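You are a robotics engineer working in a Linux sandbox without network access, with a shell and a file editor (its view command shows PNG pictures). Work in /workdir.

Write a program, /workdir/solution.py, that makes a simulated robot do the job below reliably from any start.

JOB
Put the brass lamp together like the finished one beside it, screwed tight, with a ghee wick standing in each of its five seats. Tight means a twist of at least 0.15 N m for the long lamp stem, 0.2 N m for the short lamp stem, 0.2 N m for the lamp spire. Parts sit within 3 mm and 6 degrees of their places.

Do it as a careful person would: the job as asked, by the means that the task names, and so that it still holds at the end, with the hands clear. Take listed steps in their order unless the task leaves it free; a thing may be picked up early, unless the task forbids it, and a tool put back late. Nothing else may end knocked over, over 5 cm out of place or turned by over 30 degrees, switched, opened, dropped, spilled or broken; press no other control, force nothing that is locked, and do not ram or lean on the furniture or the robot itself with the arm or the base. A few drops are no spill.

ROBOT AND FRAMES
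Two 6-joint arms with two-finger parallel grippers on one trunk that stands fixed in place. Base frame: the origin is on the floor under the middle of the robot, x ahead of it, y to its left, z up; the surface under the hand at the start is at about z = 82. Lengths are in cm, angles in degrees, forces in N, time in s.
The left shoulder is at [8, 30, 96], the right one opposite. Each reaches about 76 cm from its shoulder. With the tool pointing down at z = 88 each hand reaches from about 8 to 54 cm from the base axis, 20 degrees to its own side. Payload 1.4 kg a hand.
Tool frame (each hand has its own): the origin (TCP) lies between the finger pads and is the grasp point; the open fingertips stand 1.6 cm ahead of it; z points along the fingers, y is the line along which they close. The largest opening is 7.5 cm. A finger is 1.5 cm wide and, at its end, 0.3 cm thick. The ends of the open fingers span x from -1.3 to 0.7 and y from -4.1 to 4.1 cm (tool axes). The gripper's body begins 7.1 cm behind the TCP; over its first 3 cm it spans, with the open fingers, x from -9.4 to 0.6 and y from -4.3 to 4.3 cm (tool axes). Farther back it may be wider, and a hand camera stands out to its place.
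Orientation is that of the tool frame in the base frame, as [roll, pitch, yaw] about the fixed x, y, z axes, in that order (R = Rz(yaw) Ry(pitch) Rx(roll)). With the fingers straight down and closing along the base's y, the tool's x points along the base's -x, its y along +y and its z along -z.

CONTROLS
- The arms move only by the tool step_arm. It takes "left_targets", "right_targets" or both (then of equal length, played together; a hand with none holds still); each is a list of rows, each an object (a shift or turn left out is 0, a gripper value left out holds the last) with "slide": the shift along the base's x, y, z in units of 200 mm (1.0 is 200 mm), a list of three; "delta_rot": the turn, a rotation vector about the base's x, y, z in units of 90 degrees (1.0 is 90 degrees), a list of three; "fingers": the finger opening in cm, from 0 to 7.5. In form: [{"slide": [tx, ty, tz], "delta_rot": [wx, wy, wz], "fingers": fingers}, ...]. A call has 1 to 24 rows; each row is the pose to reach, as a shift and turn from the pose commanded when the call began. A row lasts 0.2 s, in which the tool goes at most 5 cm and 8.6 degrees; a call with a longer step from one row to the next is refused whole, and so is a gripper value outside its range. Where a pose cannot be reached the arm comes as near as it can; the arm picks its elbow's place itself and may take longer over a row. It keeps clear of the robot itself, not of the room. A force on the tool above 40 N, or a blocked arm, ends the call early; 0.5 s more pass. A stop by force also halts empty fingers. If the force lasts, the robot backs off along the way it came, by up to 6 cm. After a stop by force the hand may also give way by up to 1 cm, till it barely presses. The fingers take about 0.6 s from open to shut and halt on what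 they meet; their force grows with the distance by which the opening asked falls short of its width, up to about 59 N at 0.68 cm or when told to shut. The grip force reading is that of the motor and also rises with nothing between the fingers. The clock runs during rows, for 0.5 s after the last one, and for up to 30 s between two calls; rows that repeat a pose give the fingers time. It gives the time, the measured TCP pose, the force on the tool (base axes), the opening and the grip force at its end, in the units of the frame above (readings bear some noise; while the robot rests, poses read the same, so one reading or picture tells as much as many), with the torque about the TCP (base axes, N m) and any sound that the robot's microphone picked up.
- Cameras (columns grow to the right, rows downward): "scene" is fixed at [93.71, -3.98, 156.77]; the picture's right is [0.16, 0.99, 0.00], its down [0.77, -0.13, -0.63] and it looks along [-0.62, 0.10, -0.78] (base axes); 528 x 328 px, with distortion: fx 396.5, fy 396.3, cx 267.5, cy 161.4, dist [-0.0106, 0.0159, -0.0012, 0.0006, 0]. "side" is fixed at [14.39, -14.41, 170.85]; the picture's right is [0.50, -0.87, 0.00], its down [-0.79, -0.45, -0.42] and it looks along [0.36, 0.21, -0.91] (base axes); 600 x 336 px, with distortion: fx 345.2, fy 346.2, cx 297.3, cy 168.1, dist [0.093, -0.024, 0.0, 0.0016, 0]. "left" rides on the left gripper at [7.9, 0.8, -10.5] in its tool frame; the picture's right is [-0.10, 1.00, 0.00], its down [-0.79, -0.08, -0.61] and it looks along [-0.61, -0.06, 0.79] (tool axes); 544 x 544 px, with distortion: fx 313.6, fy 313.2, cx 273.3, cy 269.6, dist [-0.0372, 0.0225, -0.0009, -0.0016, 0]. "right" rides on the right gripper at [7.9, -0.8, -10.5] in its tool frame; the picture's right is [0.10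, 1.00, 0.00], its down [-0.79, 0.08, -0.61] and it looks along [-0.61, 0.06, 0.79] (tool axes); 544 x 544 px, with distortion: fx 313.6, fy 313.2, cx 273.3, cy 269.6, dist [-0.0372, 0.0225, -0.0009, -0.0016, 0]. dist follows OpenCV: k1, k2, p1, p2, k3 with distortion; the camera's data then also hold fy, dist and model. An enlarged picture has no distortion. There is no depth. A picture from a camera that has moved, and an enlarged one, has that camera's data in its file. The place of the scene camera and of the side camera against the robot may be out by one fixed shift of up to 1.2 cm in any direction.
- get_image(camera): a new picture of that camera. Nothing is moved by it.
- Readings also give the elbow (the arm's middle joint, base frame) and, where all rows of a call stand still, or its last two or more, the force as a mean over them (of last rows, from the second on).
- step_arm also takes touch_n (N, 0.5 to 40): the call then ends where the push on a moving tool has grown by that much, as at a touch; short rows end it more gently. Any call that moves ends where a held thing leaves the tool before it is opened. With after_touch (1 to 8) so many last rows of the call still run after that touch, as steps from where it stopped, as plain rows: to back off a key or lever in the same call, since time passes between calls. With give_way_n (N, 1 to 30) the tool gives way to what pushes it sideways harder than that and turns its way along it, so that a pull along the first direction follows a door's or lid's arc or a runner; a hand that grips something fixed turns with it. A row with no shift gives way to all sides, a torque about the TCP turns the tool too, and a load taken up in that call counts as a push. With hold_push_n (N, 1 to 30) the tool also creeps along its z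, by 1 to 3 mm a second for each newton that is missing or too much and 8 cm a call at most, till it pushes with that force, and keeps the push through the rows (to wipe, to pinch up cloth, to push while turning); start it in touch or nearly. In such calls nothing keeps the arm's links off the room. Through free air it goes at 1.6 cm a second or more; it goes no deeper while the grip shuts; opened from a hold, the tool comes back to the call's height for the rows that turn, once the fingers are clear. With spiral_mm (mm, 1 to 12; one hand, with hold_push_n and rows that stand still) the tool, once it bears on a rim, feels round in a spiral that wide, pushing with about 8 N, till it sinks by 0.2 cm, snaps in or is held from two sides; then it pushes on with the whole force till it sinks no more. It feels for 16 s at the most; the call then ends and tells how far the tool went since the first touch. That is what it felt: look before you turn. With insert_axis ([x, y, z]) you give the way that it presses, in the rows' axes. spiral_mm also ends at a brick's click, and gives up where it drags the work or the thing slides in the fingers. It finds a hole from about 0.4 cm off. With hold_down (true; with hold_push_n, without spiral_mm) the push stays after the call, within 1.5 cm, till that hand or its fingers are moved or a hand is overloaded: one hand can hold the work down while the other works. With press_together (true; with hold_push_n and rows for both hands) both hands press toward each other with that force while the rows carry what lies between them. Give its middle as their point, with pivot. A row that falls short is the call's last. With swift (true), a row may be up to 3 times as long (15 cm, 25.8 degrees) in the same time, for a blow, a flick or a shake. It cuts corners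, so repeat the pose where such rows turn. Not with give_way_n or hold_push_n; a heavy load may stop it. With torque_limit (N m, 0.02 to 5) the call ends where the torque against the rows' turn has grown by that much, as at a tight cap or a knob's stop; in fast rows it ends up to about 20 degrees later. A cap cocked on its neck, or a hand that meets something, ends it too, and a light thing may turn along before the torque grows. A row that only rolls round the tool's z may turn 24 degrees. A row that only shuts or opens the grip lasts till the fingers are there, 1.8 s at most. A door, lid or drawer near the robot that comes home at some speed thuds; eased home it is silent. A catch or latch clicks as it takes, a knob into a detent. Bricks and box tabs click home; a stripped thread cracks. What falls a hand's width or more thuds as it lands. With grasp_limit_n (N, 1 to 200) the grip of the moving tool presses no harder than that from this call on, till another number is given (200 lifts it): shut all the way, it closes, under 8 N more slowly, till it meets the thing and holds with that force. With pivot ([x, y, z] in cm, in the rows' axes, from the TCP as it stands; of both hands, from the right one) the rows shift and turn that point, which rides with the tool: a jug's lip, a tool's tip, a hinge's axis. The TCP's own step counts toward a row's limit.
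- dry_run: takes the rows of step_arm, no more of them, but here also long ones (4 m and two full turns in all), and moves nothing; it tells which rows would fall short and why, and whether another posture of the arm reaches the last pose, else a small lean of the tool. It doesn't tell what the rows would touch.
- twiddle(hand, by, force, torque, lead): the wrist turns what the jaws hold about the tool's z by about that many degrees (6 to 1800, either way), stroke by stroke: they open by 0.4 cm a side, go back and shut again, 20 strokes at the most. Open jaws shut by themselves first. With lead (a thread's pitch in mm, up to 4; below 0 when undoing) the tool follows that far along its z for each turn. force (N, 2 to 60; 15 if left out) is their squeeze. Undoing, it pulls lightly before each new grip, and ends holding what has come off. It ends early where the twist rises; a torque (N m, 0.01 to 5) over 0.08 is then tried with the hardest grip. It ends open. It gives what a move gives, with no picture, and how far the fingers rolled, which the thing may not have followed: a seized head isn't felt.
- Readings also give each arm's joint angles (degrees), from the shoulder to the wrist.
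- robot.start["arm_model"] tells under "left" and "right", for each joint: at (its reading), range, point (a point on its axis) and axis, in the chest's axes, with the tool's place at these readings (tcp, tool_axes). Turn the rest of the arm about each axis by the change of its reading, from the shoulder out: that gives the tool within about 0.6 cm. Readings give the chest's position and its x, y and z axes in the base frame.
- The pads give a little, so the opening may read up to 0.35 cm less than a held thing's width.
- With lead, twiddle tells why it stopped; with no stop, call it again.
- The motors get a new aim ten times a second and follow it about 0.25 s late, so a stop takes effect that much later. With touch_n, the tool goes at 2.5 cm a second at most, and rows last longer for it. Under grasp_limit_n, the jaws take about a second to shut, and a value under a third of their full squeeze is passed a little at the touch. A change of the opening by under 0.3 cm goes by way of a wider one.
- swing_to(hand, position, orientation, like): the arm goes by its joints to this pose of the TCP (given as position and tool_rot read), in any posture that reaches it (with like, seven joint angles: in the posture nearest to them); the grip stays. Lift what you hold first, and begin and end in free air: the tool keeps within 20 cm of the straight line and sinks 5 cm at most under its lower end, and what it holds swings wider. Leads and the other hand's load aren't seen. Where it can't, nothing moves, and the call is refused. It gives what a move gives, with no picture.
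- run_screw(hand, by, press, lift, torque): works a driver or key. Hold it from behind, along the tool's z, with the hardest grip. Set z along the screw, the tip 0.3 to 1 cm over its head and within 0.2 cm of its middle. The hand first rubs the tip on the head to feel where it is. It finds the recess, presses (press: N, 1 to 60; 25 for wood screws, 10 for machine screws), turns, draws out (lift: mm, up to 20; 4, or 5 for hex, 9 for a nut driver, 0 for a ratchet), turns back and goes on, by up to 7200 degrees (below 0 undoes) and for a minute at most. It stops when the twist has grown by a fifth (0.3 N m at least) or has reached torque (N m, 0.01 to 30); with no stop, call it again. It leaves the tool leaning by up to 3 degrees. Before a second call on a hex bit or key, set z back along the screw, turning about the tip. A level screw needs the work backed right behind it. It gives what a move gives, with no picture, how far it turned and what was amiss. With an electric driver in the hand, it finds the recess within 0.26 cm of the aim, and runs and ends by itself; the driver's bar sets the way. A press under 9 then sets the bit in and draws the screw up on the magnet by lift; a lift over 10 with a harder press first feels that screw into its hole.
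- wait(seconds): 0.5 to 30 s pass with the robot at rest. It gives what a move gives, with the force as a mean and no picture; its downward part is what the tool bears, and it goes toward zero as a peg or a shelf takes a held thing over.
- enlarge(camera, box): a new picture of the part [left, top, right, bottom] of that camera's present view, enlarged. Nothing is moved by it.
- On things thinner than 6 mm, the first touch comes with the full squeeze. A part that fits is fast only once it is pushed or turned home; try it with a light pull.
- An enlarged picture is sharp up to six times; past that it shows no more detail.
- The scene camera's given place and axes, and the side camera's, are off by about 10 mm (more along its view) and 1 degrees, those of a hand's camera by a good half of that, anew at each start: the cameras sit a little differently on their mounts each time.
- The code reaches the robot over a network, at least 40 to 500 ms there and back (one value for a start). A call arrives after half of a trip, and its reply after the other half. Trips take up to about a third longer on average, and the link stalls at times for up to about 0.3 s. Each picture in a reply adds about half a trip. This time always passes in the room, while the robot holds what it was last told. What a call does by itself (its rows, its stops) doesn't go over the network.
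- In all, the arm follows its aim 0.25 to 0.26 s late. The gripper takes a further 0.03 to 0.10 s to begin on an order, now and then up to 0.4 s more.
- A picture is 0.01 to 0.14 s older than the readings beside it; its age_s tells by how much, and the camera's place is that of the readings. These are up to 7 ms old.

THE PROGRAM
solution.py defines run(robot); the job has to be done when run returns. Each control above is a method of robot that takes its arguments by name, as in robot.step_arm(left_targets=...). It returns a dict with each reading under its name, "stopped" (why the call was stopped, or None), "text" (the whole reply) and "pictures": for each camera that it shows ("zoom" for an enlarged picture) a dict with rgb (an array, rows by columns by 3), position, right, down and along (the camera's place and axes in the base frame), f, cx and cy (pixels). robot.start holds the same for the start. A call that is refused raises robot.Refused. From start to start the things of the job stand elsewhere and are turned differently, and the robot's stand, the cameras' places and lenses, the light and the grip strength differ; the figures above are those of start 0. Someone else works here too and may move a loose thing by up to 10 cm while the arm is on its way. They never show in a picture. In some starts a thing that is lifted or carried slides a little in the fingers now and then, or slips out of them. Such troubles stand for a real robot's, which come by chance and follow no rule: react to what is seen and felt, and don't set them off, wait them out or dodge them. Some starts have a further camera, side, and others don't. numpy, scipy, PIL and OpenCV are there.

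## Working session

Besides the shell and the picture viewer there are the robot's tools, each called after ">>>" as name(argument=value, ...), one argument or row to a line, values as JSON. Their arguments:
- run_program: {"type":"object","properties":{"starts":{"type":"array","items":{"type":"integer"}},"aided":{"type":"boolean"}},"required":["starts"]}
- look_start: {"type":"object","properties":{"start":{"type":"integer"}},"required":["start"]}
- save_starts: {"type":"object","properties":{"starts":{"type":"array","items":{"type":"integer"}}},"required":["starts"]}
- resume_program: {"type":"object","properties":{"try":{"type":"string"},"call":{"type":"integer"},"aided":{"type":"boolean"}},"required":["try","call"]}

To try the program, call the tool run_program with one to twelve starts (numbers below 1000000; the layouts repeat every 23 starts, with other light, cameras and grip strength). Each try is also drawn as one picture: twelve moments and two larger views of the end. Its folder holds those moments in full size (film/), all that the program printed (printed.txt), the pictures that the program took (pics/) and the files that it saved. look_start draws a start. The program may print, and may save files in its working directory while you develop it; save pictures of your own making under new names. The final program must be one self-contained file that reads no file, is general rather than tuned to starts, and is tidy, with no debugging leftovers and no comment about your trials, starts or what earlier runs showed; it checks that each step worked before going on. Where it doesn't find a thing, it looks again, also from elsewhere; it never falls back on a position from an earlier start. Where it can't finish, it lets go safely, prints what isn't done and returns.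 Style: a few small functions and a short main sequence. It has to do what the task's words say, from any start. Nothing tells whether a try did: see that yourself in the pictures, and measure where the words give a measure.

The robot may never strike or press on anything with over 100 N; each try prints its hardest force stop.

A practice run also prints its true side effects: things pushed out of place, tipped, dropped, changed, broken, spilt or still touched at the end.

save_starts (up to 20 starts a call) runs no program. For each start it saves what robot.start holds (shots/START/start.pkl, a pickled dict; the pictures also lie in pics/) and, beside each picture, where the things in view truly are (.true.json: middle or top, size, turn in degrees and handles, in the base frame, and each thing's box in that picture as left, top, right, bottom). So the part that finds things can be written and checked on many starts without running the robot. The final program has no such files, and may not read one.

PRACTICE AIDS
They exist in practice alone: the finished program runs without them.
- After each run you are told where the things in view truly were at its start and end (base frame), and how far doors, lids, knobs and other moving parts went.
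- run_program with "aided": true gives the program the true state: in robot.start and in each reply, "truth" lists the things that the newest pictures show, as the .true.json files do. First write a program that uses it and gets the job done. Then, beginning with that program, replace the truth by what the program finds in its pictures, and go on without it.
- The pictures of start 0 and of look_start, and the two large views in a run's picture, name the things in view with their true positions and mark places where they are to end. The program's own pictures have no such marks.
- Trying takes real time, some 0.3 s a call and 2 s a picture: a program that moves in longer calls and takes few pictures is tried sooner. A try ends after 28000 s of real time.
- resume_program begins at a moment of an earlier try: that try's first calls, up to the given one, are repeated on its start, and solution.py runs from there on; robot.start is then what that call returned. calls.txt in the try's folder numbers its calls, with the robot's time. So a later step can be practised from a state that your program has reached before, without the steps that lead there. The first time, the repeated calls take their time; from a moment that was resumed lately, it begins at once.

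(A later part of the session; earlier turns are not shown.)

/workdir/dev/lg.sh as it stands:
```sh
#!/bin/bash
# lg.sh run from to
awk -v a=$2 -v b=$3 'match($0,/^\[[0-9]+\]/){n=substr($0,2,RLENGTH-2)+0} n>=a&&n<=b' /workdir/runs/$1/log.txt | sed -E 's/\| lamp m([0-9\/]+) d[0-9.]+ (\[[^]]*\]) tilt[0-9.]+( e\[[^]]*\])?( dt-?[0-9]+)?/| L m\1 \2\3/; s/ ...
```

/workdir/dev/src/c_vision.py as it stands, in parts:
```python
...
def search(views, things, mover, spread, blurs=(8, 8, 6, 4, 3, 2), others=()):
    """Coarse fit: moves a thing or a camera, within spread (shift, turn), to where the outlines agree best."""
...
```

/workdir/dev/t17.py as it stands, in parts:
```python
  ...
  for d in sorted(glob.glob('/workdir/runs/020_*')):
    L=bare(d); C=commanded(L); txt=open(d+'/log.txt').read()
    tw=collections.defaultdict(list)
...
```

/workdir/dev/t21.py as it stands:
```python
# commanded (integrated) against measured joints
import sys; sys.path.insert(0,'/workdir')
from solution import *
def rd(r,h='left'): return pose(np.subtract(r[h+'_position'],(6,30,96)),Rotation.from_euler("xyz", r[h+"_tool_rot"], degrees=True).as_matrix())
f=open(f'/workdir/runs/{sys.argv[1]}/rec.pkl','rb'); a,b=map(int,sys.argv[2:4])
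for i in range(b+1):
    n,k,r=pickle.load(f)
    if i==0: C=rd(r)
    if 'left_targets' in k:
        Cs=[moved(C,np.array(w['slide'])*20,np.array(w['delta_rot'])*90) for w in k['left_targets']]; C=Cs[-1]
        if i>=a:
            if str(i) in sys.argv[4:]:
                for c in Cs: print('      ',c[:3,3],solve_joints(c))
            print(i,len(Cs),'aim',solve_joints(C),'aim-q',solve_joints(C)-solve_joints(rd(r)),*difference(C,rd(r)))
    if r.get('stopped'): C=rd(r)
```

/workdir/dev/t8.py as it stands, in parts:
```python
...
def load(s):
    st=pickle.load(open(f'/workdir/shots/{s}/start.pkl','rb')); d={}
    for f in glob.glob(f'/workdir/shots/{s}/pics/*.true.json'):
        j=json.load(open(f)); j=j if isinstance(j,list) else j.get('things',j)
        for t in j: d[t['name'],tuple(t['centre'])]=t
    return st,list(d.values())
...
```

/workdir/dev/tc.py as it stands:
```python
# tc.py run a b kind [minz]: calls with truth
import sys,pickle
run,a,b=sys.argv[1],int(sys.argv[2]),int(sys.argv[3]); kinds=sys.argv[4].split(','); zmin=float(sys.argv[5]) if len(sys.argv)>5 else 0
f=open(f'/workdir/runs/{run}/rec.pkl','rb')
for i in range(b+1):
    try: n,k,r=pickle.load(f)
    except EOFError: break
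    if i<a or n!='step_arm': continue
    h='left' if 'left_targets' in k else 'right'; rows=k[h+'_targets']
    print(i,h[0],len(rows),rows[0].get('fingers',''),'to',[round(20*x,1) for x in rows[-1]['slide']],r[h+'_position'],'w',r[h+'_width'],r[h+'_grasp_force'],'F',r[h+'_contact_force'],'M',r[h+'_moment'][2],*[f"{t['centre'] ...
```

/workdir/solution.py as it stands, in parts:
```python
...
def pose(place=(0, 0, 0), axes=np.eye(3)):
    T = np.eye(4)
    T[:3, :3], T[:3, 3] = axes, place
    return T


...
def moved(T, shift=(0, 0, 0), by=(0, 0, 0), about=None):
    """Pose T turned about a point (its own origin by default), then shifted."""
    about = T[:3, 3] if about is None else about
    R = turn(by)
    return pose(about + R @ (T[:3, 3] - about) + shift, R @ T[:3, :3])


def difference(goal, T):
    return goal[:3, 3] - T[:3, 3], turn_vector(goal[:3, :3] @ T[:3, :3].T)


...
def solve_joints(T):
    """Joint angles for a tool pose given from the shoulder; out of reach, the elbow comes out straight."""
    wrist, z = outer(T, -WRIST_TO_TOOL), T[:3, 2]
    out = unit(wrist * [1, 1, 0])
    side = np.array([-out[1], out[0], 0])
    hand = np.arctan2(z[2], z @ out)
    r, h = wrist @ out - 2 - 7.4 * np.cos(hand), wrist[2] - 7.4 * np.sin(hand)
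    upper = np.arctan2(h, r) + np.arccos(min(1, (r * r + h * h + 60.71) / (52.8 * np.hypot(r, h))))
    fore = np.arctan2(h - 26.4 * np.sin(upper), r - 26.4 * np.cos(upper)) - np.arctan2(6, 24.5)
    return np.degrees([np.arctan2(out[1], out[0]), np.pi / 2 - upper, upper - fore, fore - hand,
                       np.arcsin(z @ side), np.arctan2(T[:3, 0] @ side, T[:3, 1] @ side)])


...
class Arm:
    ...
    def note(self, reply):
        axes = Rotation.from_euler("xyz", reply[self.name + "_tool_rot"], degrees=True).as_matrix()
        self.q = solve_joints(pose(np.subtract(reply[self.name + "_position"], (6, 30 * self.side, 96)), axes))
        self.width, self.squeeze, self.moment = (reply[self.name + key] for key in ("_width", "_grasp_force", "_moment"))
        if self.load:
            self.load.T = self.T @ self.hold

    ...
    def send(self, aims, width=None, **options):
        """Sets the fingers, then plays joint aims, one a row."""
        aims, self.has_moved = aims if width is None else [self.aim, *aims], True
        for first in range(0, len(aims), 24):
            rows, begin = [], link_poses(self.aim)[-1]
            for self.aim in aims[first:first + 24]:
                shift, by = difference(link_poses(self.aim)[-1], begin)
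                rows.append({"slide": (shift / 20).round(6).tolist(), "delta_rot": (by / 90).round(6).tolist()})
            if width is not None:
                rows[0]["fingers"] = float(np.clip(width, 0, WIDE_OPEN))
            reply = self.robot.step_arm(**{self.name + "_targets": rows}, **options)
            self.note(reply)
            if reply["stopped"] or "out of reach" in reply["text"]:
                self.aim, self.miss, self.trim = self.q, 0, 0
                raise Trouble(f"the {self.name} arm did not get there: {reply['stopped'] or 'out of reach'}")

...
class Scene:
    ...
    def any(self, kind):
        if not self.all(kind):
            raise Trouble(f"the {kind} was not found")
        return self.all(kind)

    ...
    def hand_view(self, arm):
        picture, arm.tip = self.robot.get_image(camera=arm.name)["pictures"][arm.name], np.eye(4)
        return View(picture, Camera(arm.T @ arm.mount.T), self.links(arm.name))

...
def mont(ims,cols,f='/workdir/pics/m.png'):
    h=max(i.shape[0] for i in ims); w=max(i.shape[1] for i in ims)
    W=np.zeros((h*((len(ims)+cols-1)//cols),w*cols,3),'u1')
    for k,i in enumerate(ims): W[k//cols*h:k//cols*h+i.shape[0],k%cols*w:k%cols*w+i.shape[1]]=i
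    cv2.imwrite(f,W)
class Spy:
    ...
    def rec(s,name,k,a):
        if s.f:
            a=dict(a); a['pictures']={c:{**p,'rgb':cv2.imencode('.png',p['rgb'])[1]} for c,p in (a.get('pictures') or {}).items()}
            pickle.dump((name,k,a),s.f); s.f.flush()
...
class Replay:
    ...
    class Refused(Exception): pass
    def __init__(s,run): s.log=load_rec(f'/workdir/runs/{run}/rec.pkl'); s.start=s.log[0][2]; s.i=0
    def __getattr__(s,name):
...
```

```bash
cd /workdir/dev; for r in "20 45" "150 170" "445 470" "540 575"; do python3 t21.py 023_start51 $r | sed -E 's/ +/ /g; s/aim \[[^]]*\]//' | cut -c1-150; echo; done;  python3 t21.py 023_start51 425 433 | sed -E 's/ +/ /g'; ./lg.sh 023_start51 0 175 150 | head -70
```

```text
23 4  aim-q [ 0.1 0.38 -1.92 -0.43 -3.19 -0.01] [ 0.83 -0.45 1.45] [-2.17 -2.95 -0.65]
24 1  aim-q [ 0.27 0.04 -1.06 0.07 -2.27 0.38] [ 0.43 -0.33 0.89] [-1.57 -1.94 -0.45]
28 11  aim-q [-0.11 -0.36 -2.73 -0.01 0.58 0.97] [ 0.96 -0.41 1.36] [-1.09 -2.99 -0.95]
30 8  aim-q [-0.73 -1.12 -1.53 -0.37 1.35 0.32] [0.6 0.03 1.26] [ 0.97 -3.15 -0.56]
32 9  aim-q [-0.07 -1.17 -0.46 -1.5 -0.22 1.86] [ 0.6 -0.33 1.21] [-0.73 -3.2 -1.58]
34 7  aim-q [-0.64 -0.01 -2.54 1.04 3.06 0.93] [ 0.79 -0.17 1.45] [ 0.49 -3.33 -0.36]
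36 10  aim-q [ 1.42 -0.89 -2.82 1.3 -3.14 2.22] [ 0.56 -0.29 1.88] [-2.75 -2.54 -1.7 ]
38 8  aim-q [ 1.36 0.61 -1.62 1.05 -3.74 1.52] [ 0.45 -0.3 1.22] [-2.71 -2.23 -0.61]
39 1  aim-q [ 0.61 0.5 -1.72 0.17 -2.33 0.73] [ 0.64 -0.17 1.1 ] [-1.45 -2.2 -0.5 ]

155 4  aim-q [ 0.45 0.66 -2.55 0.38 -3.13 0.63] [ 0.8 -0.32 1.62] [-2.01 -2.91 -0.76]
156 1  aim-q [ 0.45 0.1 -1.49 0.31 -2.39 0.45] [ 0.48 -0.29 1.09] [-1.61 -2.11 -0.42]
157 11  aim-q [-0.53 -0.39 -2.48 -0.13 0.94 0.61] [ 0.82 -0.51 1.31] [-0.92 -3.03 -0.91]
159 8  aim-q [-1.43 -0.54 -1.88 -0.53 1.79 -0.46] [ 0.8 -0.28 1.22] [ 0.9 -3.23 -0.38]
161 9  aim-q [-0.41 -1.14 -0.82 -1.01 -0.13 1.47] [ 0.42 -0.43 1.2 ] [-1.04 -2.9 -1.58]
163 7  aim-q [-1.54 0.47 -3.25 1.75 3.32 0.05] [ 0.55 -0.34 1.6 ] [ 0.25 -3.29 -0.47]
165 11  aim-q [ 1.7 -0.62 -2.76 1.21 -2.93 2.56] [ 0.5 -0.28 1.65] [-2.58 -2.42 -1.59]
167 8  aim-q [ 1.52 0.61 -2.4 1.39 -3.53 2.09] [ 0.57 -0.12 1.55] [-2.14 -2.95 -0.72]
168 1  aim-q [ 1.13 0.11 -1.4 0.81 -2.54 1.35] [ 0.36 -0.13 1.03] [-1.61 -2.12 -0.43]

445 1  aim-q [-2.07 1.36 -3.4 0.21 0.6 -1.97] [ 0.68 -0.27 1.26] [ 0.33 -0.17 -0.73]
455 5  aim-q [-2.31 2.51 -4.81 1.12 1.05 -2.31] [ 0.81 -0.26 1.5 ] [ 0.34 0.78 -0.63]
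456 1  aim-q [-1.79 1.52 -3.09 -0.01 0.54 -1.73] [ 0.72 -0.17 1.09] [ 0.3 -0.12 -0.62]
457 12  aim-q [ 0.46 2.64 -5.72 3.32 -0.3 0.47] [ 0.95 -0.35 1.42] [-0.03 0.32 -0.07]
459 8  aim-q [ 0.1 1.94 -4.12 3.08 -0.2 -0.32] [ 0.33 -0.06 1.14] [-0.25 0.88 0.33]
461 9  aim-q [ 0.61 1.83 -4.04 3.05 -1.75 1.19] [ 0.53 -0.37 1.01] [ 0. 0.99 -1.46]
463 7  aim-q [ 1.31 1.3 -4.65 3.05 -0.51 1.27] [ 0.84 -0.18 1.53] [0.16 0.17 0.05]
465 10  aim-q [-0.2 1.73 -5.63 4.05 -0.48 0.43] [ 0.62 -0.31 1.88] [-0.28 0.05 -0.77]
467 7  aim-q [-1.85 1.39 -2.95 0.67 0.06 -1.87] [ 0.46 -0.45 1.04] [-0.44 0.47 -0.73]
468 1  aim-q [-1.68 1.28 -2.78 -0.01 0.47 -1.56] [ 0.65 -0.16 0.98] [ 0.33 -0.17 -0.64]

540 12  aim-q [ 0.16 2.2 -9.44 9.67 -0.73 1.03] [ 0.69 -0.21 2.36] [ 0.72 2.12 -1.09]
541 13  aim-q [-4.28 2.1 -4.77 1.2 3.27 -3.82] [ 0.45 -0.47 1.16] [ 1.87 2.31 -1.15]
542 1  aim-q [-4.91 1.5 -4.48 -0.21 3.53 -5.12] [ 0.67 -0.39 1.22] [ 2.28 1.83 -1.04]
552 5  aim-q [-4.58 2.19 -5.65 1.68 4.25 -4.47] [ 0.46 -0.36 1.38] [ 2.6 2.76 -0.77]
553 1  aim-q [-4.39 1.55 -4.66 0.52 3.55 -4.45] [ 0.58 -0.29 1.25] [ 2.34 1.92 -0.93]
554 12  aim-q [ 1.03 5.05 -8.1 6.01 -0.91 0.7 ] [ 0.91 -0.42 1.43] [1.36 2.75 0.15]
556 8  aim-q [ 1.69 4.28 -6.55 5.43 -2.01 0.76] [0.44 0.05 1.33] [-0.75 3.53 0.31]
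558 9  aim-q [-4.69 -1.76 0.11 -1.1 -3.69 4.51] [-1.18 -2.1 0.7 ] [ -1.64 -2.1 -10.52]
559 10  aim-q [-2.55 1.43 -2.7 7.38 -3.62 11.12] [-0.91 -1.95 1.17] [-0.99 -3.44 -9.68]
560 1  aim-q [-3.04 0.96 -1.59 6.67 -3.22 10.44] [-1.11 -2.09 0.73] [-0.9 -2.87 -9.72]
570 12  aim-q [-1.89 -0.82 -1.11 -0.46 -5.37 5.12] [-0.75 -2. 0.93] [-4.63 0.07 -8.24]
572 8  aim-q [-1.75 -3.86 1.06 -0.49 -4.66 4.84] [-0.92 -1.57 0.96] [-2.92 -2.62 -8.03]
574 9  aim-q [-3.07 -1.72 0.23 -0.91 -4.97 5.52] [-1.3 -2.11 0.84] [ -1.16 -2.33 -10.48]

426 1 aim [-22.43 38.27 78.61 32.35 18.68 -26.77] aim-q [-1.17 0.31 -1.42 -2.23 2.35 1.51] [ 1.28 -0.81 0.97] [ 1.48 -3.7 -1.29]
427 1 aim [-22.74 37.67 78.23 31.76 19.07 -26.47] aim-q [-1.23 -0.59 -0.97 -3.68 2.15 1.69] [ 1.66 -1.08 1.71] [ 0.69 -5.37 -1.56]
428 1 aim [-22.76 37.08 78.2 30.97 19.11 -26.33] aim-q [-1.24 -1.18 -0.9 -4.24 2.13 1.76] [ 1.88 -1.18 2.29] [ 0.31 -6.36 -1.59]
429 1 aim [-22.76 37.02 78.57 30.84 19.11 -26.33] aim-q [-1.23 -1.26 -0.51 -4.29 2.08 1.74] [ 1.73 -1.13 2.14] [ 0.36 -6.1 -1.59]
430 1 aim [-22.76 36.96 78.56 30.84 19.11 -26.33] aim-q [-1.23 -1.32 -0.52 -4.29 2.08 1.74] [ 1.74 -1.13 2.2 ] [ 0.33 -6.16 -1.59]
431 1 aim [-22.76 36.9 78.56 30.84 19.11 -26.33] aim-q [-1.2 -1.33 -0.61 -4.16 2.02 1.74] [ 1.74 -1.12 2.23] [ 0.3 -6.12 -1.59]
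432 1 aim [-22.76 36.86 78.63 30.84 19.11 -26.33] aim-q [-1.21 -1.4 -0.46 -4.15 2.11 1.72] [ 1.68 -1.08 2.22] [ 0.39 -6.07 -1.53]
433 1 aim [-22.76 36.82 78.57 30.84 19.11 -26.33] aim-q [-1.18 -1.4 -0.61 -4.02 2.05 1.71] [ 1.7 -1.09 2.28] [ 0.33 -6.07 -1.53]
[0] survey 
[11] TROUBLE the left arm did not get there: stopped in row 8 (left hand): the force on the tool passed its limit at 40 N (the readings are from after
[11] free_hand left
[13] survey 
[51] -> survey 11 views lost [] done 0 
 dish m62 [53.61 -2.19 82.9 ] tilt0 e[-0.19 -1.43 -0. ] dt0 
 colla m92 [ 47.29 -15.42 82.9 ] tilt0 e[-0.21 -1.42 0.05] dt0 
 long m87 [38.36 -5.37 82.9 ] tilt0 e[-0.24 -1.37 0.05] dt0 
 short m81 [33.49 23.31 82. ] tilt0 e[-0.21 -1.29 -0. ] dt0 
 spire m82 [41.66 25.1 82. ] tilt0 e[-0.24 -1.3 0. ] dt0 
 wick m90 [31.11 8.67 82. ] tilt0 e[-0.29 -1.33 0.01] dt0 
 wick m96 [38.77 8.79 82. ] tilt0 e[-0.23 -1.31 0.01] dt0 
 wick m79 [ 40.75 -18.83 82.9 ] tilt0 e[-0.25 -1.43 0.01] dt0 
 wick m89 [30.43 -4.34 82. ] tilt0 e[-0.27 -1.34 0.01] dt0 
 finis m65 [49.01 36.26 82. ] tilt0 e[-0.17 -1.21 -0. ] dt0 
 lamp m60 [49.38 12.7 82. ] tilt0 e[-0.12 -1.3 0. ] dt0 
 wick m71 [ 38.27 -12.48 82.9 ] tilt0 e[-0.23 -1.38 0.01] dt0
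[51] STATE mount t88 cpu57 real266
[51] mount long stem
[51] STATE move t88 cpu58 real269
[51] carry_out long stem left take[ 1.6 -47.06 36. 36. ] leave[ 1.6 -20.71 36. 36. ] to [49.38 12.7 85.8 ] tilt0
[53] l| long m86 d0.09 [38.31 -5.3 82.93] tilt0.0 e[-0.29 -1.3 0.08] dt0
[55] l| long m86 d0.03 [38.3 -5.33 82.92] tilt0.0 e[-0.3 -1.33 0.07] dt0
[57] l| long m82 d0.06 [38.31 -5.35 82.87] tilt0.0 e[-0.29 -1.35 0.02] dt0
[72] -> grip w3.58 f59.2 at[-0.58 0.07 -0.45]
[73] -> pick_up w3.58 short[ 0.19 -2.49 -0.41 -1.19 -0.02 1.08] sag[-0. -1.29 -0.95 -2.18 0.03 0. ] [37.96 -5.14 84.08] e[-0.36 -1.39 0.13] dt-1
[73] STATE fit t143 cpu61 real335
[73] fit_on [0. 0. 3.8] 0.60
[77] l| long m80/57/81 d0.16 [48.93 13.02 86.97] tilt3.1 e[-0.22 -1.19 -0.08] dt0 | L m62/59/87 [49.37 12.75 82. ] e[-0.13 -1.25 0. ] hold[-0.68 0. -0
[92] l| long m77/49/78 d0.10 [49.38 12.85 86.45] tilt0.4 e[-0.19 -1.25 -0.1 ] dt-1 | L m63/53/87 [49.37 12.76 82. ] e[-0.13 -1.24 0. ] hold[-0.67 -0. 
[102] l| long m74/48/74 d0.05 [49.49 12.78 86.65] tilt0.3 e[-0.13 -1.24 -0.1 ] dt-1 | L m64/54/86 [49.37 12.76 82. ] e[-0.13 -1.24 0. ] hold[-0.67 -0.
[106] l| long m80/57/83 d0.14 [49.42 12.69 85.82] tilt0.5 e[-0.14 -1.22 -0.03] dt-1 | L m57/42/47 [49.35 12.76 82. ] e[-0.25 -1.24 -0.1 ] hold[-0.77 -
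[109] STATE screw t190 cpu76 real399
[109] screw_tight 
[111] l| long m96 d0.30 [49.18 12.78 85.92] tilt0.4 e[-0.53 -1.19 0.07] dt0
[113] l| long m94 d0.11 [49.22 12.8 85.83] tilt0.4 e[-0.48 -1.17 -0.02] dt0
[115] l| long m85 d0.04 [49.25 12.81 85.85] tilt2.4 e[-0.64 -1.13 -0. ] dt2
[122] l| long m83 d0.31 [49.48 12.63 85.74] tilt0.8 e[-0.17 -1.34 -0.11] dt1 | L m68 [49.53 12.64 82. ] e[-0.17 -1.36 0. ]
[135] -> grip w3.62 f58.8 at[-0.23 -0.21 -0.2 ]
[138] -> stroke 0.03 long stem [([50.5, 14.3, 90.6], 50.0, 0, 85.8)] | foot [([50.5, 14.3, 84.2], 20.0, 0, 82.0)]
[140] l| long m82 d0.92 [50.18 12.88 85.77] tilt1.6 e[-0.21 -1.34 0.02] dt2 | L m12 [49.36 13.04 82. ] e[-1.14 -1.26 0. ]
[140] TROUBLE the lamp is not where it was expected ['attempt', 'assemble', 'mount', 'screw_tight', 'stroke', 'look', 'look']
[140] free_hand left
[145] free_hand right
[145] survey 
```

```bash
cd /workdir/dev; cat > t27.py <<'E'
# mean offset between assumed command and measured pose over each survey's tour
import sys,glob; sys.path.insert(0,'/workdir')
from solution import *
def rd(r,h): return pose(np.subtract(r[h+'_position'],(6,30 if h=='left' else -30,96)),Rotation.from_euler("xyz", r[h+"_tool_rot"], degrees=True).as_matrix())
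for d in sorted(glob.glob('/workdir/runs/'+sys.argv[1]+'*')):
    txt=open(d+'/log.txt').read().split('\n'); num=lambda l:int(l[1:l.index(']')])
    ends=[num(l) for l in txt if '-> survey' in l]; begins=[max(num(l) for l in txt if l.endswith('] survey ') and num(l)<e) for e in ends]
    f=open(d+'/rec.pkl','rb'); i=-1; E={'left':[],'right':[]}; ev=''; last=None
    while 1:
        try: n,k,r=pickle.load(f); i+=1
        except Exception: break
        if i==0: C={h:rd(r,h) for h in E}
        for h in E:
            if h+'_targets' in k:
                w=k[h+'_targets'][-1]; C[h]=moved(C[h],np.array(w['slide'])*20,np.array(w['delta_rot'])*90); last=np.concatenate(difference(C[h],rd(r,h)))
                if r.get('stopped') or 'out of reach' in r['text']: C[h]=rd(r,h); ev+=h[0]+('S' if r['stopped'] else 'o')
        if n=='get_image' and any(b<i<e for b,e in zip(begins,ends)): E[k['camera']].append(last)
        if i in ends:
            if i==ends[0] or ev: print(d[-11:],i,ev.ljust(4),*[f'{np.mean(E[h],0).round(1)} sd{np.std(E[h],0)[:3].max():.1f}/{np.std(E[h],0)[3:].max():.1f}' for h in E])
            E={'left':[],'right':[]}; ev=''
E
python3 t27.py 02[13]_
```

```text
21_start100 39      [ 0.  -0.1  0.   0.1 -0.2  0.1] sd0.2/0.6 [-0.1  0.1 -0.1 -0.1 -0.   0.1] sd0.3/0.6
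21_start100 493 lS   [ 0.1 -0.1  0.1 -0.4 -0.4  0. ] sd0.2/0.6 [-0.   0.   0.   0.1 -0.3  0. ] sd0.2/0.6
21_start103 39      [ 0.  -0.2  0.2 -0.2 -0.4 -0. ] sd0.3/0.7 [-0.   0.1 -0.  -0.1 -0.2 -0. ] sd0.1/0.5
21_start106 39      [-0.  -0.1 -0.   0.  -0.1 -0.1] sd0.2/0.5 [-0.   0.1 -0.1 -0.1 -0.1  0. ] sd0.2/0.5
21_start107 39      [-0.  -0.  -0.  -0.  -0.1  0.1] sd0.2/0.6 [ 0.  -0.1  0.1 -0.  -0.1  0.1] sd0.2/0.5
21_start110 39      [ 0.  -0.   0.  -0.1 -0.2 -0. ] sd0.1/0.6 [ 0.1  0.1  0.1  0.2 -0.3 -0.1] sd0.2/0.6
021_start92 39      [ 0.   0.   0.2 -0.2 -0.4  0.1] sd0.3/0.6 [-0.   0.1  0.1 -0.1 -0.4 -0.1] sd0.2/0.5
021_start93 39      [-0.1 -0.   0.   0.1  0.1 -0. ] sd0.3/0.5 [-0.   0.   0.   0.  -0.2 -0.1] sd0.1/0.7
021_start94 39      [-0.  -0.1  0.   0.  -0.   0.1] sd0.2/0.6 [-0.   0.   0.  -0.  -0.1 -0.1] sd0.2/0.5
021_start94 224 rS   [-0.1  0.1 -0.   0.1 -0.2 -0.1] sd0.2/0.5 [-0.1  0.   0.   0.  -0.   0. ] sd0.2/0.5
021_start94 318 lS   [-0.2  0.3  0.1  0.1  0.1  0.2] sd0.2/0.5 [ 0.   0.   0.  -0.1 -0.2 -0.1] sd0.2/0.5
023_start49 39      [ 0.1 -0.   0.  -0.  -0.5  0.1] sd0.2/0.5 [-0.   0.1 -0.  -0.  -0.1  0.1] sd0.2/0.6
023_start51 51 lS   [ 0.7 -0.2  1.4 -0.6 -3.  -1. ] sd0.2/1.3 [-0.1  0.   0.1  0.1 -0.3 -0.1] sd0.2/0.5
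023_start51 480 lo   [ 1.  -0.1  1.9  0.  -0.   0.2] sd0.3/0.6 [-0.  -0.  -0.1 -0.1 -0.2 -0.1] sd0.2/0.6
023_start51 593 lolo [ 0.2  0.2  0.3  0.1 -0.2  1.1] sd0.2/0.7 [ 0.   0.1  0.   0.  -0.3 -0.1] sd0.2/0.6
023_start56 39      [ 0.1 -0.1  0.1 -0.2 -0.2 -0.1] sd0.2/0.5 [-0.1 -0.   0.  -0.   0.1 -0. ] sd0.2/0.5
023_start65 39      [ 0.1  0.  -0.   0.1 -0.3  0. ] sd0.3/0.5 [ 0.  -0.  -0.1 -0.2 -0.1 -0. ] sd0.4/0.6
023_start65 759 lS   [ 0.3  0.   0.2  0.3 -0.4  0.1] sd0.2/0.5 [-0.2  0.1  0.1  0.  -0.3  0. ] sd0.3/0.5
023_start66 39      [ 0.1 -0.1  0.2 -0.1 -0.4  0. ] sd0.2/0.5 [ 0.   0.1 -0.   0.1 -0.1 -0.1] sd0.4/0.6
023_start66 230 lS   [ 0.2  0.4  0.6  0.3 -0.9  0.9] sd0.2/0.6 [ 0.   0.  -0.   0.2 -0.3 -0.1] sd0.4/0.7
023_start92 39      [ 0.   0.   0.2 -0.1 -0.4  0.1] sd0.3/0.6 [-0.   0.1  0.1 -0.  -0.2 -0. ] sd0.2/0.6
023_start93 39      [-0.1 -0.   0.   0.1  0.1  0.1] sd0.3/0.6 [-0. -0.  0.  0. -0. -0.] sd0.1/0.7
023_start93 471 lo   [ 0.   0.   0.3 -0.1  0.2 -0.1] sd0.2/0.6 [-0.   0.   0.   0.  -0.1 -0. ] sd0.2/0.6
023_start93 509 lo   [-0.1  0.   0.2 -0.2  0.  -0.4] sd0.2/0.6 [ 0.1  0.1  0.1  0.1 -0.2 -0. ] sd0.2/0.6
023_start93 873 ro   [ 0.1  0.1  0.2  0.2 -0.5 -0.3] sd0.2/0.4 [ 0.   0.4  0.6  0.2 -0.5 -0.9] sd0.4/0.6
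023_start93 943 rolo [ 0.   0.1  0.2  0.1 -0.1  0.7] sd0.2/0.5 [-0.3  0.3  0.3  0.5 -1.1 -1. ] sd0.4/0.7
023_start94 39      [-0.  -0.1  0.1 -0.  -0.3  0. ] sd0.2/0.6 [ 0.   0.1  0.1  0.1 -0.3 -0. ] sd0.2/0.5
```

```bash
cd /workdir/dev; python3 tc.py 023_start51 9 27 finished,foot | cut -c1-220; python3 t21.py 023_start51 10 11 10 11 | sed -E 's/ +/ /g'; ls /workdir/runs/023_start51/film /workdir/runs/023_start51/pics | head -40; python3 - <<'E'
import sys; sys.path.insert(0,'/workdir')
from solution import *
n,k,a=pickle.load(open('/workdir/runs/023_start51/rec.pkl','rb'))
ims=[cv2.imdecode(a['pictures'][c]['rgb'],1)[...,::-1] for c in a['pictures'] if c!='right']
mont([cv2.resize(i,None,fx=544/i.shape[0],fy=544/i.shape[0],interpolation=cv2.INTER_CUBIC) for i in ims],2)
E
```

```text
10 l 5  to [2.3, 0.0, 4.6] [53.5, 29.72, 91.07] w 7.52 0.1 F [-14.0, 0.2, -7.9] M 0.06 [49.7, 14.2, 84.2]t0 [51.0, 39.8, 95.1]t0 
11 l 14 7.5 to [-25.6, -3.6, 12.1] [47.1, 30.99, 98.16] w 7.51 0.1 F [0.7, -0.4, 2.6] M -0.05 [49.5, 14.0, 84.2]t0 [48.3, 43.3, 96.1]t24 STOP
12 l 11 7.5 to [-20.4, -4.7, 5.8] [26.03, 26.54, 102.72] w 7.52 0.1 F [0.9, 0.3, 2.4] M 0.08 [49.5, 14.0, 84.2]t0 [48.0, 37.5, 95.3]t2 
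13 l 1  to [-0.6, 0.2, -1.2] [25.48, 26.76, 101.63] w 7.52 0.0 F [0.9, 2.9, 0.7] M -0.04 [49.5, 14.0, 84.2]t0 [48.5, 37.5, 95.1]t0 
23 l 4 7.5 to [0.8, -0.2, 1.5] [25.98, 26.8, 102.8] w 7.52 0.1 F [0.3, 1.2, 0.8] M -0.01 [49.5, 14.0, 84.2]t0 [48.5, 37.6, 95.1]t0 
24 l 1  to [-0.8, 0.4, -1.4] [25.55, 27.13, 101.91] w 7.52 0.1 F [0.3, 1.5, 2.2] M 0.01 [49.5, 14.0, 84.2]t0 [48.5, 37.6, 95.1]t0 
25 r 6  to [0.1, -0.0, 8.6] [39.87, -30.12, 96.27] w 7.49 0.1 F [-0.1, -0.4, -1.9] M -0.04 [49.5, 14.0, 84.2]t0 [48.5, 37.6, 95.1]t0 
26 r 14 7.5 to [-13.3, 3.8, 6.9] [26.55, -26.2, 103.85] w 7.49 0.0 F [1.3, -1.0, 3.2] M -0.02 [49.5, 14.0, 84.2]t0 [48.5, 37.6, 95.1]t0 
27 r 1  to [-0.1, 0.1, -0.1] [26.53, -26.14, 103.82] w 7.49 0.1 F [-1.5, 1.0, -0.5] M -0.02 [49.5, 14.0, 84.2]t0 [48.5, 37.6, 95.1]t0 
 [44.1 -0.06 -8.25] [ 0.11 51.79 53.03 73.91 -0.39 -0.39]
 [44.11 -0.06 -6.68] [ 0.11 52.51 48.18 78.42 -0.39 -0.39]
 [43.99 -0.06 -5.11] [ 0.11 53.24 43.32 82.92 -0.39 -0.39]
 [45.25 -0.06 -4.61] [ 0.11 56.86 35.16 85.96 -0.39 -0.39]
 [46.27 -0.06 -4.18] [ 0.11 60.49 27. 89. -0.39 -0.39]
10 5 aim [ 0.11 60.49 27. 89. -0.39 -0.39] aim-q [-0. 1.04 -3.52 5.28 0.74 0.19] [-1.23 0.22 0.75] [ 0.75 2.8 -0.13]
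 [46.27 -0.06 -4.18] [ 0.11 60.49 27. 89. -0.39 -0.39]
 [47.5 -0.28 -4.93] [ 0.11 59.45 30.52 83.72 -1.14 -0.58]
 [45.79 0.38 -1.94] [ 2.06 51.39 38.78 82.72 -5.95 6.02]
 [43.74 0.89 0.77] [ 4. 43.33 47.04 81.73 -10.77 12.63]
 [41.4 1.22 3.15] [ 5.94 35.27 55.29 80.73 -15.58 19.24]
 [38.83 1.34 5.17] [ 7.89 27.21 63.55 79.73 -20.39 25.84]
 [36.12 1.24 6.79] [ 9.83 19.16 71.8 78.74 -25.21 32.45]
 [33.33 0.9 8. ] [ 11.77 11.1 80.06 77.74 -30.02 39.06]
 [30.53 0.33 8.79] [ 13.71 3.04 88.32 76.75 -34.84 45.67]
 [27.8 -0.45 9.16] [ 15.66 -5.02 96.57 75.75 -39.65 52.27]
 [25.2 -1.41 9.13] [ 17.6 -13.07 104.83 74.75 -44.47 58.88]
 [22.81 -2.51 8.71] [ 19.54 -21.13 113.09 73.76 -49.28 65.49]
 [20.67 -3.7 7.94] [ 21.49 -29.19 121.34 72.76 -54.1 72.09]
 [20.67 -3.7 7.94] [ 21.49 -29.19 121.34 72.76 -54.1 72.09]
11 14 aim [ 21.49 -29.19 121.34 72.76 -54.1 72.09] aim-q [ 14.39 -63.68 61.98 -5.76 -34.06 49.3 ] [-20.43 -4.69 5.78] [-13.5 -41.17 -32.01]
/workdir/runs/023_start51/film:
00_0s.png
01_67s.png
02_143s.png
03_226s.png
04_371s.png
05_568s.png
06_792s.png
07_1100s.png
08_1356s.png
09_1674s.png
10_1959s.png
11_2403s.png

/workdir/runs/023_start51/pics:
000_left.json
000_left.png
000_right.json
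000_right.png
000_scene.json
000_scene.png
000_side.json
000_side.png
001_zoom.json
001_zoom.png
002_zoom.json
002_zoom.png
003_zoom.json
003_zoom.png
004_zoom.json
004_zoom.png
005_zoom.json
005_zoom.png
006_zoom.json
006_zoom.png
007_zoom.json
007_zoom.png
008_zoom.json
008_zoom.png
009_zoom.json
```

View /workdir/pics/m.png

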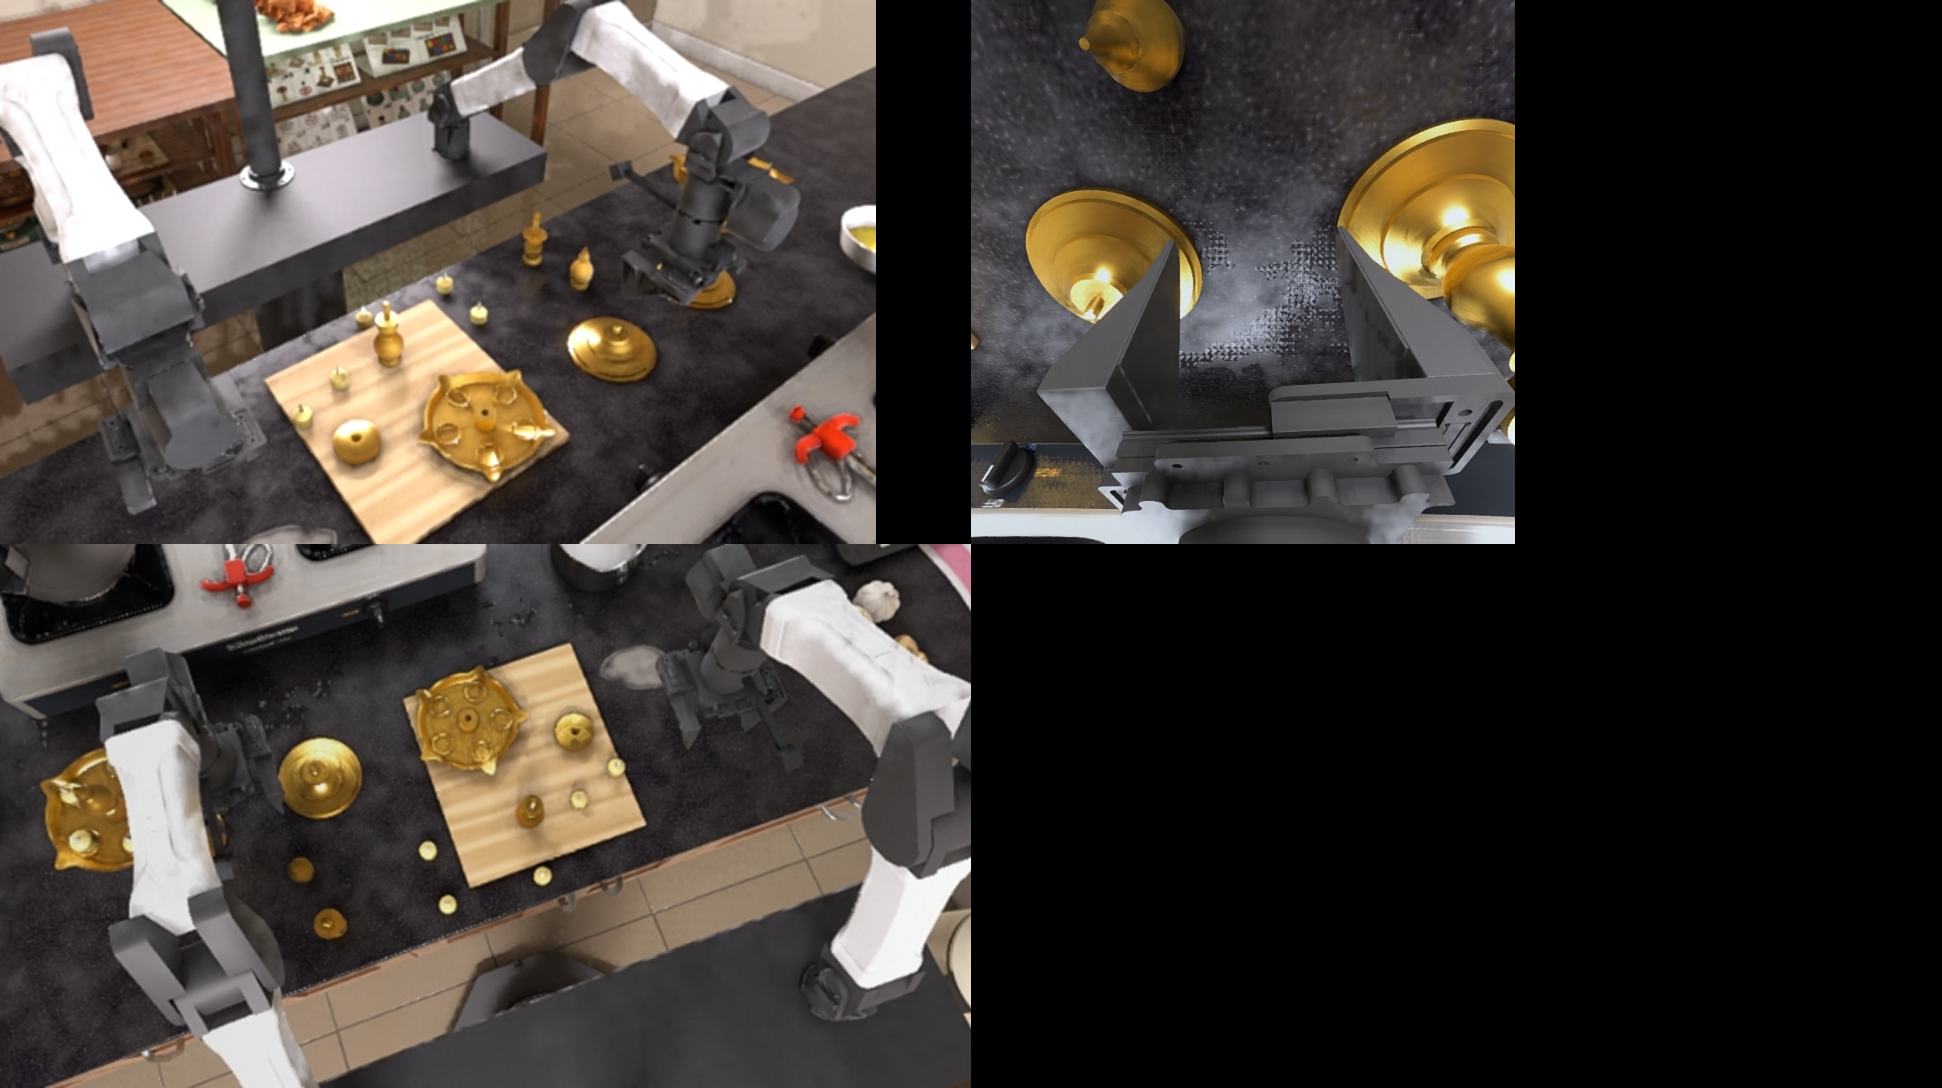

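```bash
cd /workdir/dev; python3 - <<'E'
import re
for run in ('023_start56','023_start92','023_start49'):
    o=''
    for l in open(f'/workdir/runs/{run}/log.txt'):
        m=re.search(r'-> stroke (\S+) .*foot \[\(\[([0-9.]+), ([0-9.]+)',l)
        if m: o+=f'{m[1]}({m[2]},{m[3]}) '
        elif 'screw_tight' in l or 'turn_lamp' in l: o+='\n  '+l.split()[0]+l.split()[1][:5]+' '
    print(run,o)
E
./lg.sh 023_start92 620 641 170
```

```text
023_start56 
  [90]screw 0.08(54.7,21.3) 0.05(54.7,21.3) 0.11(54.7,21.3) 0.02(54.7,21.4) 0.05(54.6,21.4) 0.11(54.6,21.4) 0.08(54.6,21.4) 0.08(54.6,21.4) -0.01(54.6,21.4) 0.03(54.6,21.4) 0.04(54.6,21.5) 0.09(54.5,21.5) 0.07(54.5,21.5) 0.08(54.5,21.5) 0.52(54.5,21.6) 0.4(55.4,20.7) 
  [311]screw 0.08(55.4,20.7) 0.04(55.4,20.7) 0.09(55.5,20.7) 0.08(55.5,20.7) 0.06(55.5,20.7) 0.09(55.5,20.7) 0.07(55.5,20.7) 0.07(55.5,20.7) 0.06(55.5,20.7) 0.04(55.5,20.6) 0.08(55.5,20.6) 0.04(55.5,20.6) 0.1(55.5,20.6) 0.1(55.5,20.6) 0.19(56.3,21.8) 0.32(57.7,22.5) 0.42(58.7,23.4) 0.37(57.9,22.9) 
  [553]screw 0.1(57.9,22.9) 0.13(57.9,22.9) 0.04(57.9,22.9) 0.07(57.9,22.9) 0.09(57.9,22.9) 0.05(57.9,22.9) 0.03(57.9,22.9) 0.06(57.9,22.9) 0.04(57.9,22.9) 0.09(57.9,22.9) 0.08(57.9,22.9) 0.05(57.9,22.9) 0.04(58.0,22.9) 0.09(58.0,22.9) 0.07(58.0,22.9) 0.16(58.0,22.9) 0.43(58.8,24.0) 0.48(58.8,23.8) 
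  [756]turn_ 0.36(58.9,23.9) 
023_start92 
  [95]screw 0.12(54.5,23.5) 0.08(54.5,23.5) 0.1(54.4,23.5) 0.14(54.4,23.6) 0.13(54.4,23.6) 0.06(54.3,23.6) 0.07(54.4,23.6) 0.07(54.3,23.7) 0.08(54.3,23.7) 0.07(54.2,23.7) 0.07(54.2,23.7) 0.36(54.2,23.8) 0.52(55.1,23.2) 
  [295]screw 0.08(55.1,23.2) 0.1(55.1,23.2) 0.1(55.1,23.2) 0.06(55.1,23.2) 0.09(55.1,23.2) 0.12(55.1,23.2) 0.12(55.1,23.2) 0.1(55.1,23.2) 0.11(55.1,23.2) 0.11(55.1,23.2) 0.09(55.1,23.2) 0.1(55.1,23.2) 0.45(55.1,23.5) 0.36(53.4,22.2) 
  [538]screw 0.05(53.4,22.2) 0.03(53.4,22.2) 0.07(53.4,22.2) 0.12(53.4,22.2) 0.05(53.4,22.2) 0.1(53.4,22.2) 0.07(53.4,22.2) 0.02(53.4,22.2) 0.12(53.4,22.2) 0.06(53.4,22.2) 0.11(53.4,22.2) 0.19(53.4,22.2) 0.39(54.2,23.2) 
  [641]TROUB 
  [679]screw 0.51(54.8,23.5) 0.53(54.3,23.2) 
  [764]turn_ 0.34(54.9,22.4) 
023_start49 
  [650]screw 0.0(53.4,27.0) 0.06(53.3,27.0) 0.05(53.3,27.0) 0.06(53.3,27.0) 0.04(53.2,27.1) 0.04(53.2,27.1) 0.08(53.1,27.1) 0.06(53.1,27.1) 0.09(53.0,27.2) 0.06(53.0,27.2) 0.03(53.0,27.2) 0.27(52.9,27.3) 0.43(53.4,27.7) 0.43(56.0,27.5) 
[620] l| spire m94 d0.25 [ 54.27 24.17 101.32] tilt0.1 e[0.88 1.96 0.12] dt0 | L m73 [54.3 24.24 82. ] e[0.9 2.04 0. ]
[622] -> grip w2.91 f59.4 at[0.13 0.02 0.08]
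[625] -> stroke 0.11 spire [([53.4, 22.2, 104.6], -28.0, 0, 101.1)] | foot [([53.4, 22.2, 84.2], -5.0, 0, 82.0)]
[627] l| spire m90 d0.26 [ 54.3 24.18 101.27] tilt0.0 e[0.9 1.98 0.17] dt0 | L m72 [54.3 24.25 82. ] e[0.9 2.05 0. ]
[629] -> grip w2.91 f59.0 at[ 0.26 -0.05 0.29]
[632] -> stroke 0.19 spire [([53.4, 22.2, 104.6], -146.0, 0, 101.1)] | foot [([53.4, 22.2, 84.2], -5.0, 0, 82.0)]
[634] l| spire m81 d0.27 [ 54.28 24.13 101.24] tilt0.1 e[0.88 1.94 0.14] dt0 | L m71 [54.27 24.22 82. ] e[0.87 2.02 0. ]
[636] -> grip w2.89 f59.0 at[ 0.28 -0.06 0.33]
[639] -> stroke 0.39 spire [([54.2, 23.2, 104.6], 99.0, 0, 101.1)] | foot [([54.2, 23.2, 84.2], -99.0, 0, 82.0)]
[641] l| spire m78 d0.20 [ 54.89 25.02 101.25] tilt0.4 e[0.7 1.85 0.15] dt0 | L m30 [55. 25.06 82. ] e[0.8 1.86 0. ]
[641] TROUBLE the lamp is not where it was expected ['attempt', 'assemble', 'mount', 'screw_tight', 'stroke', 'look', 'look']
[641] free_hand left
```

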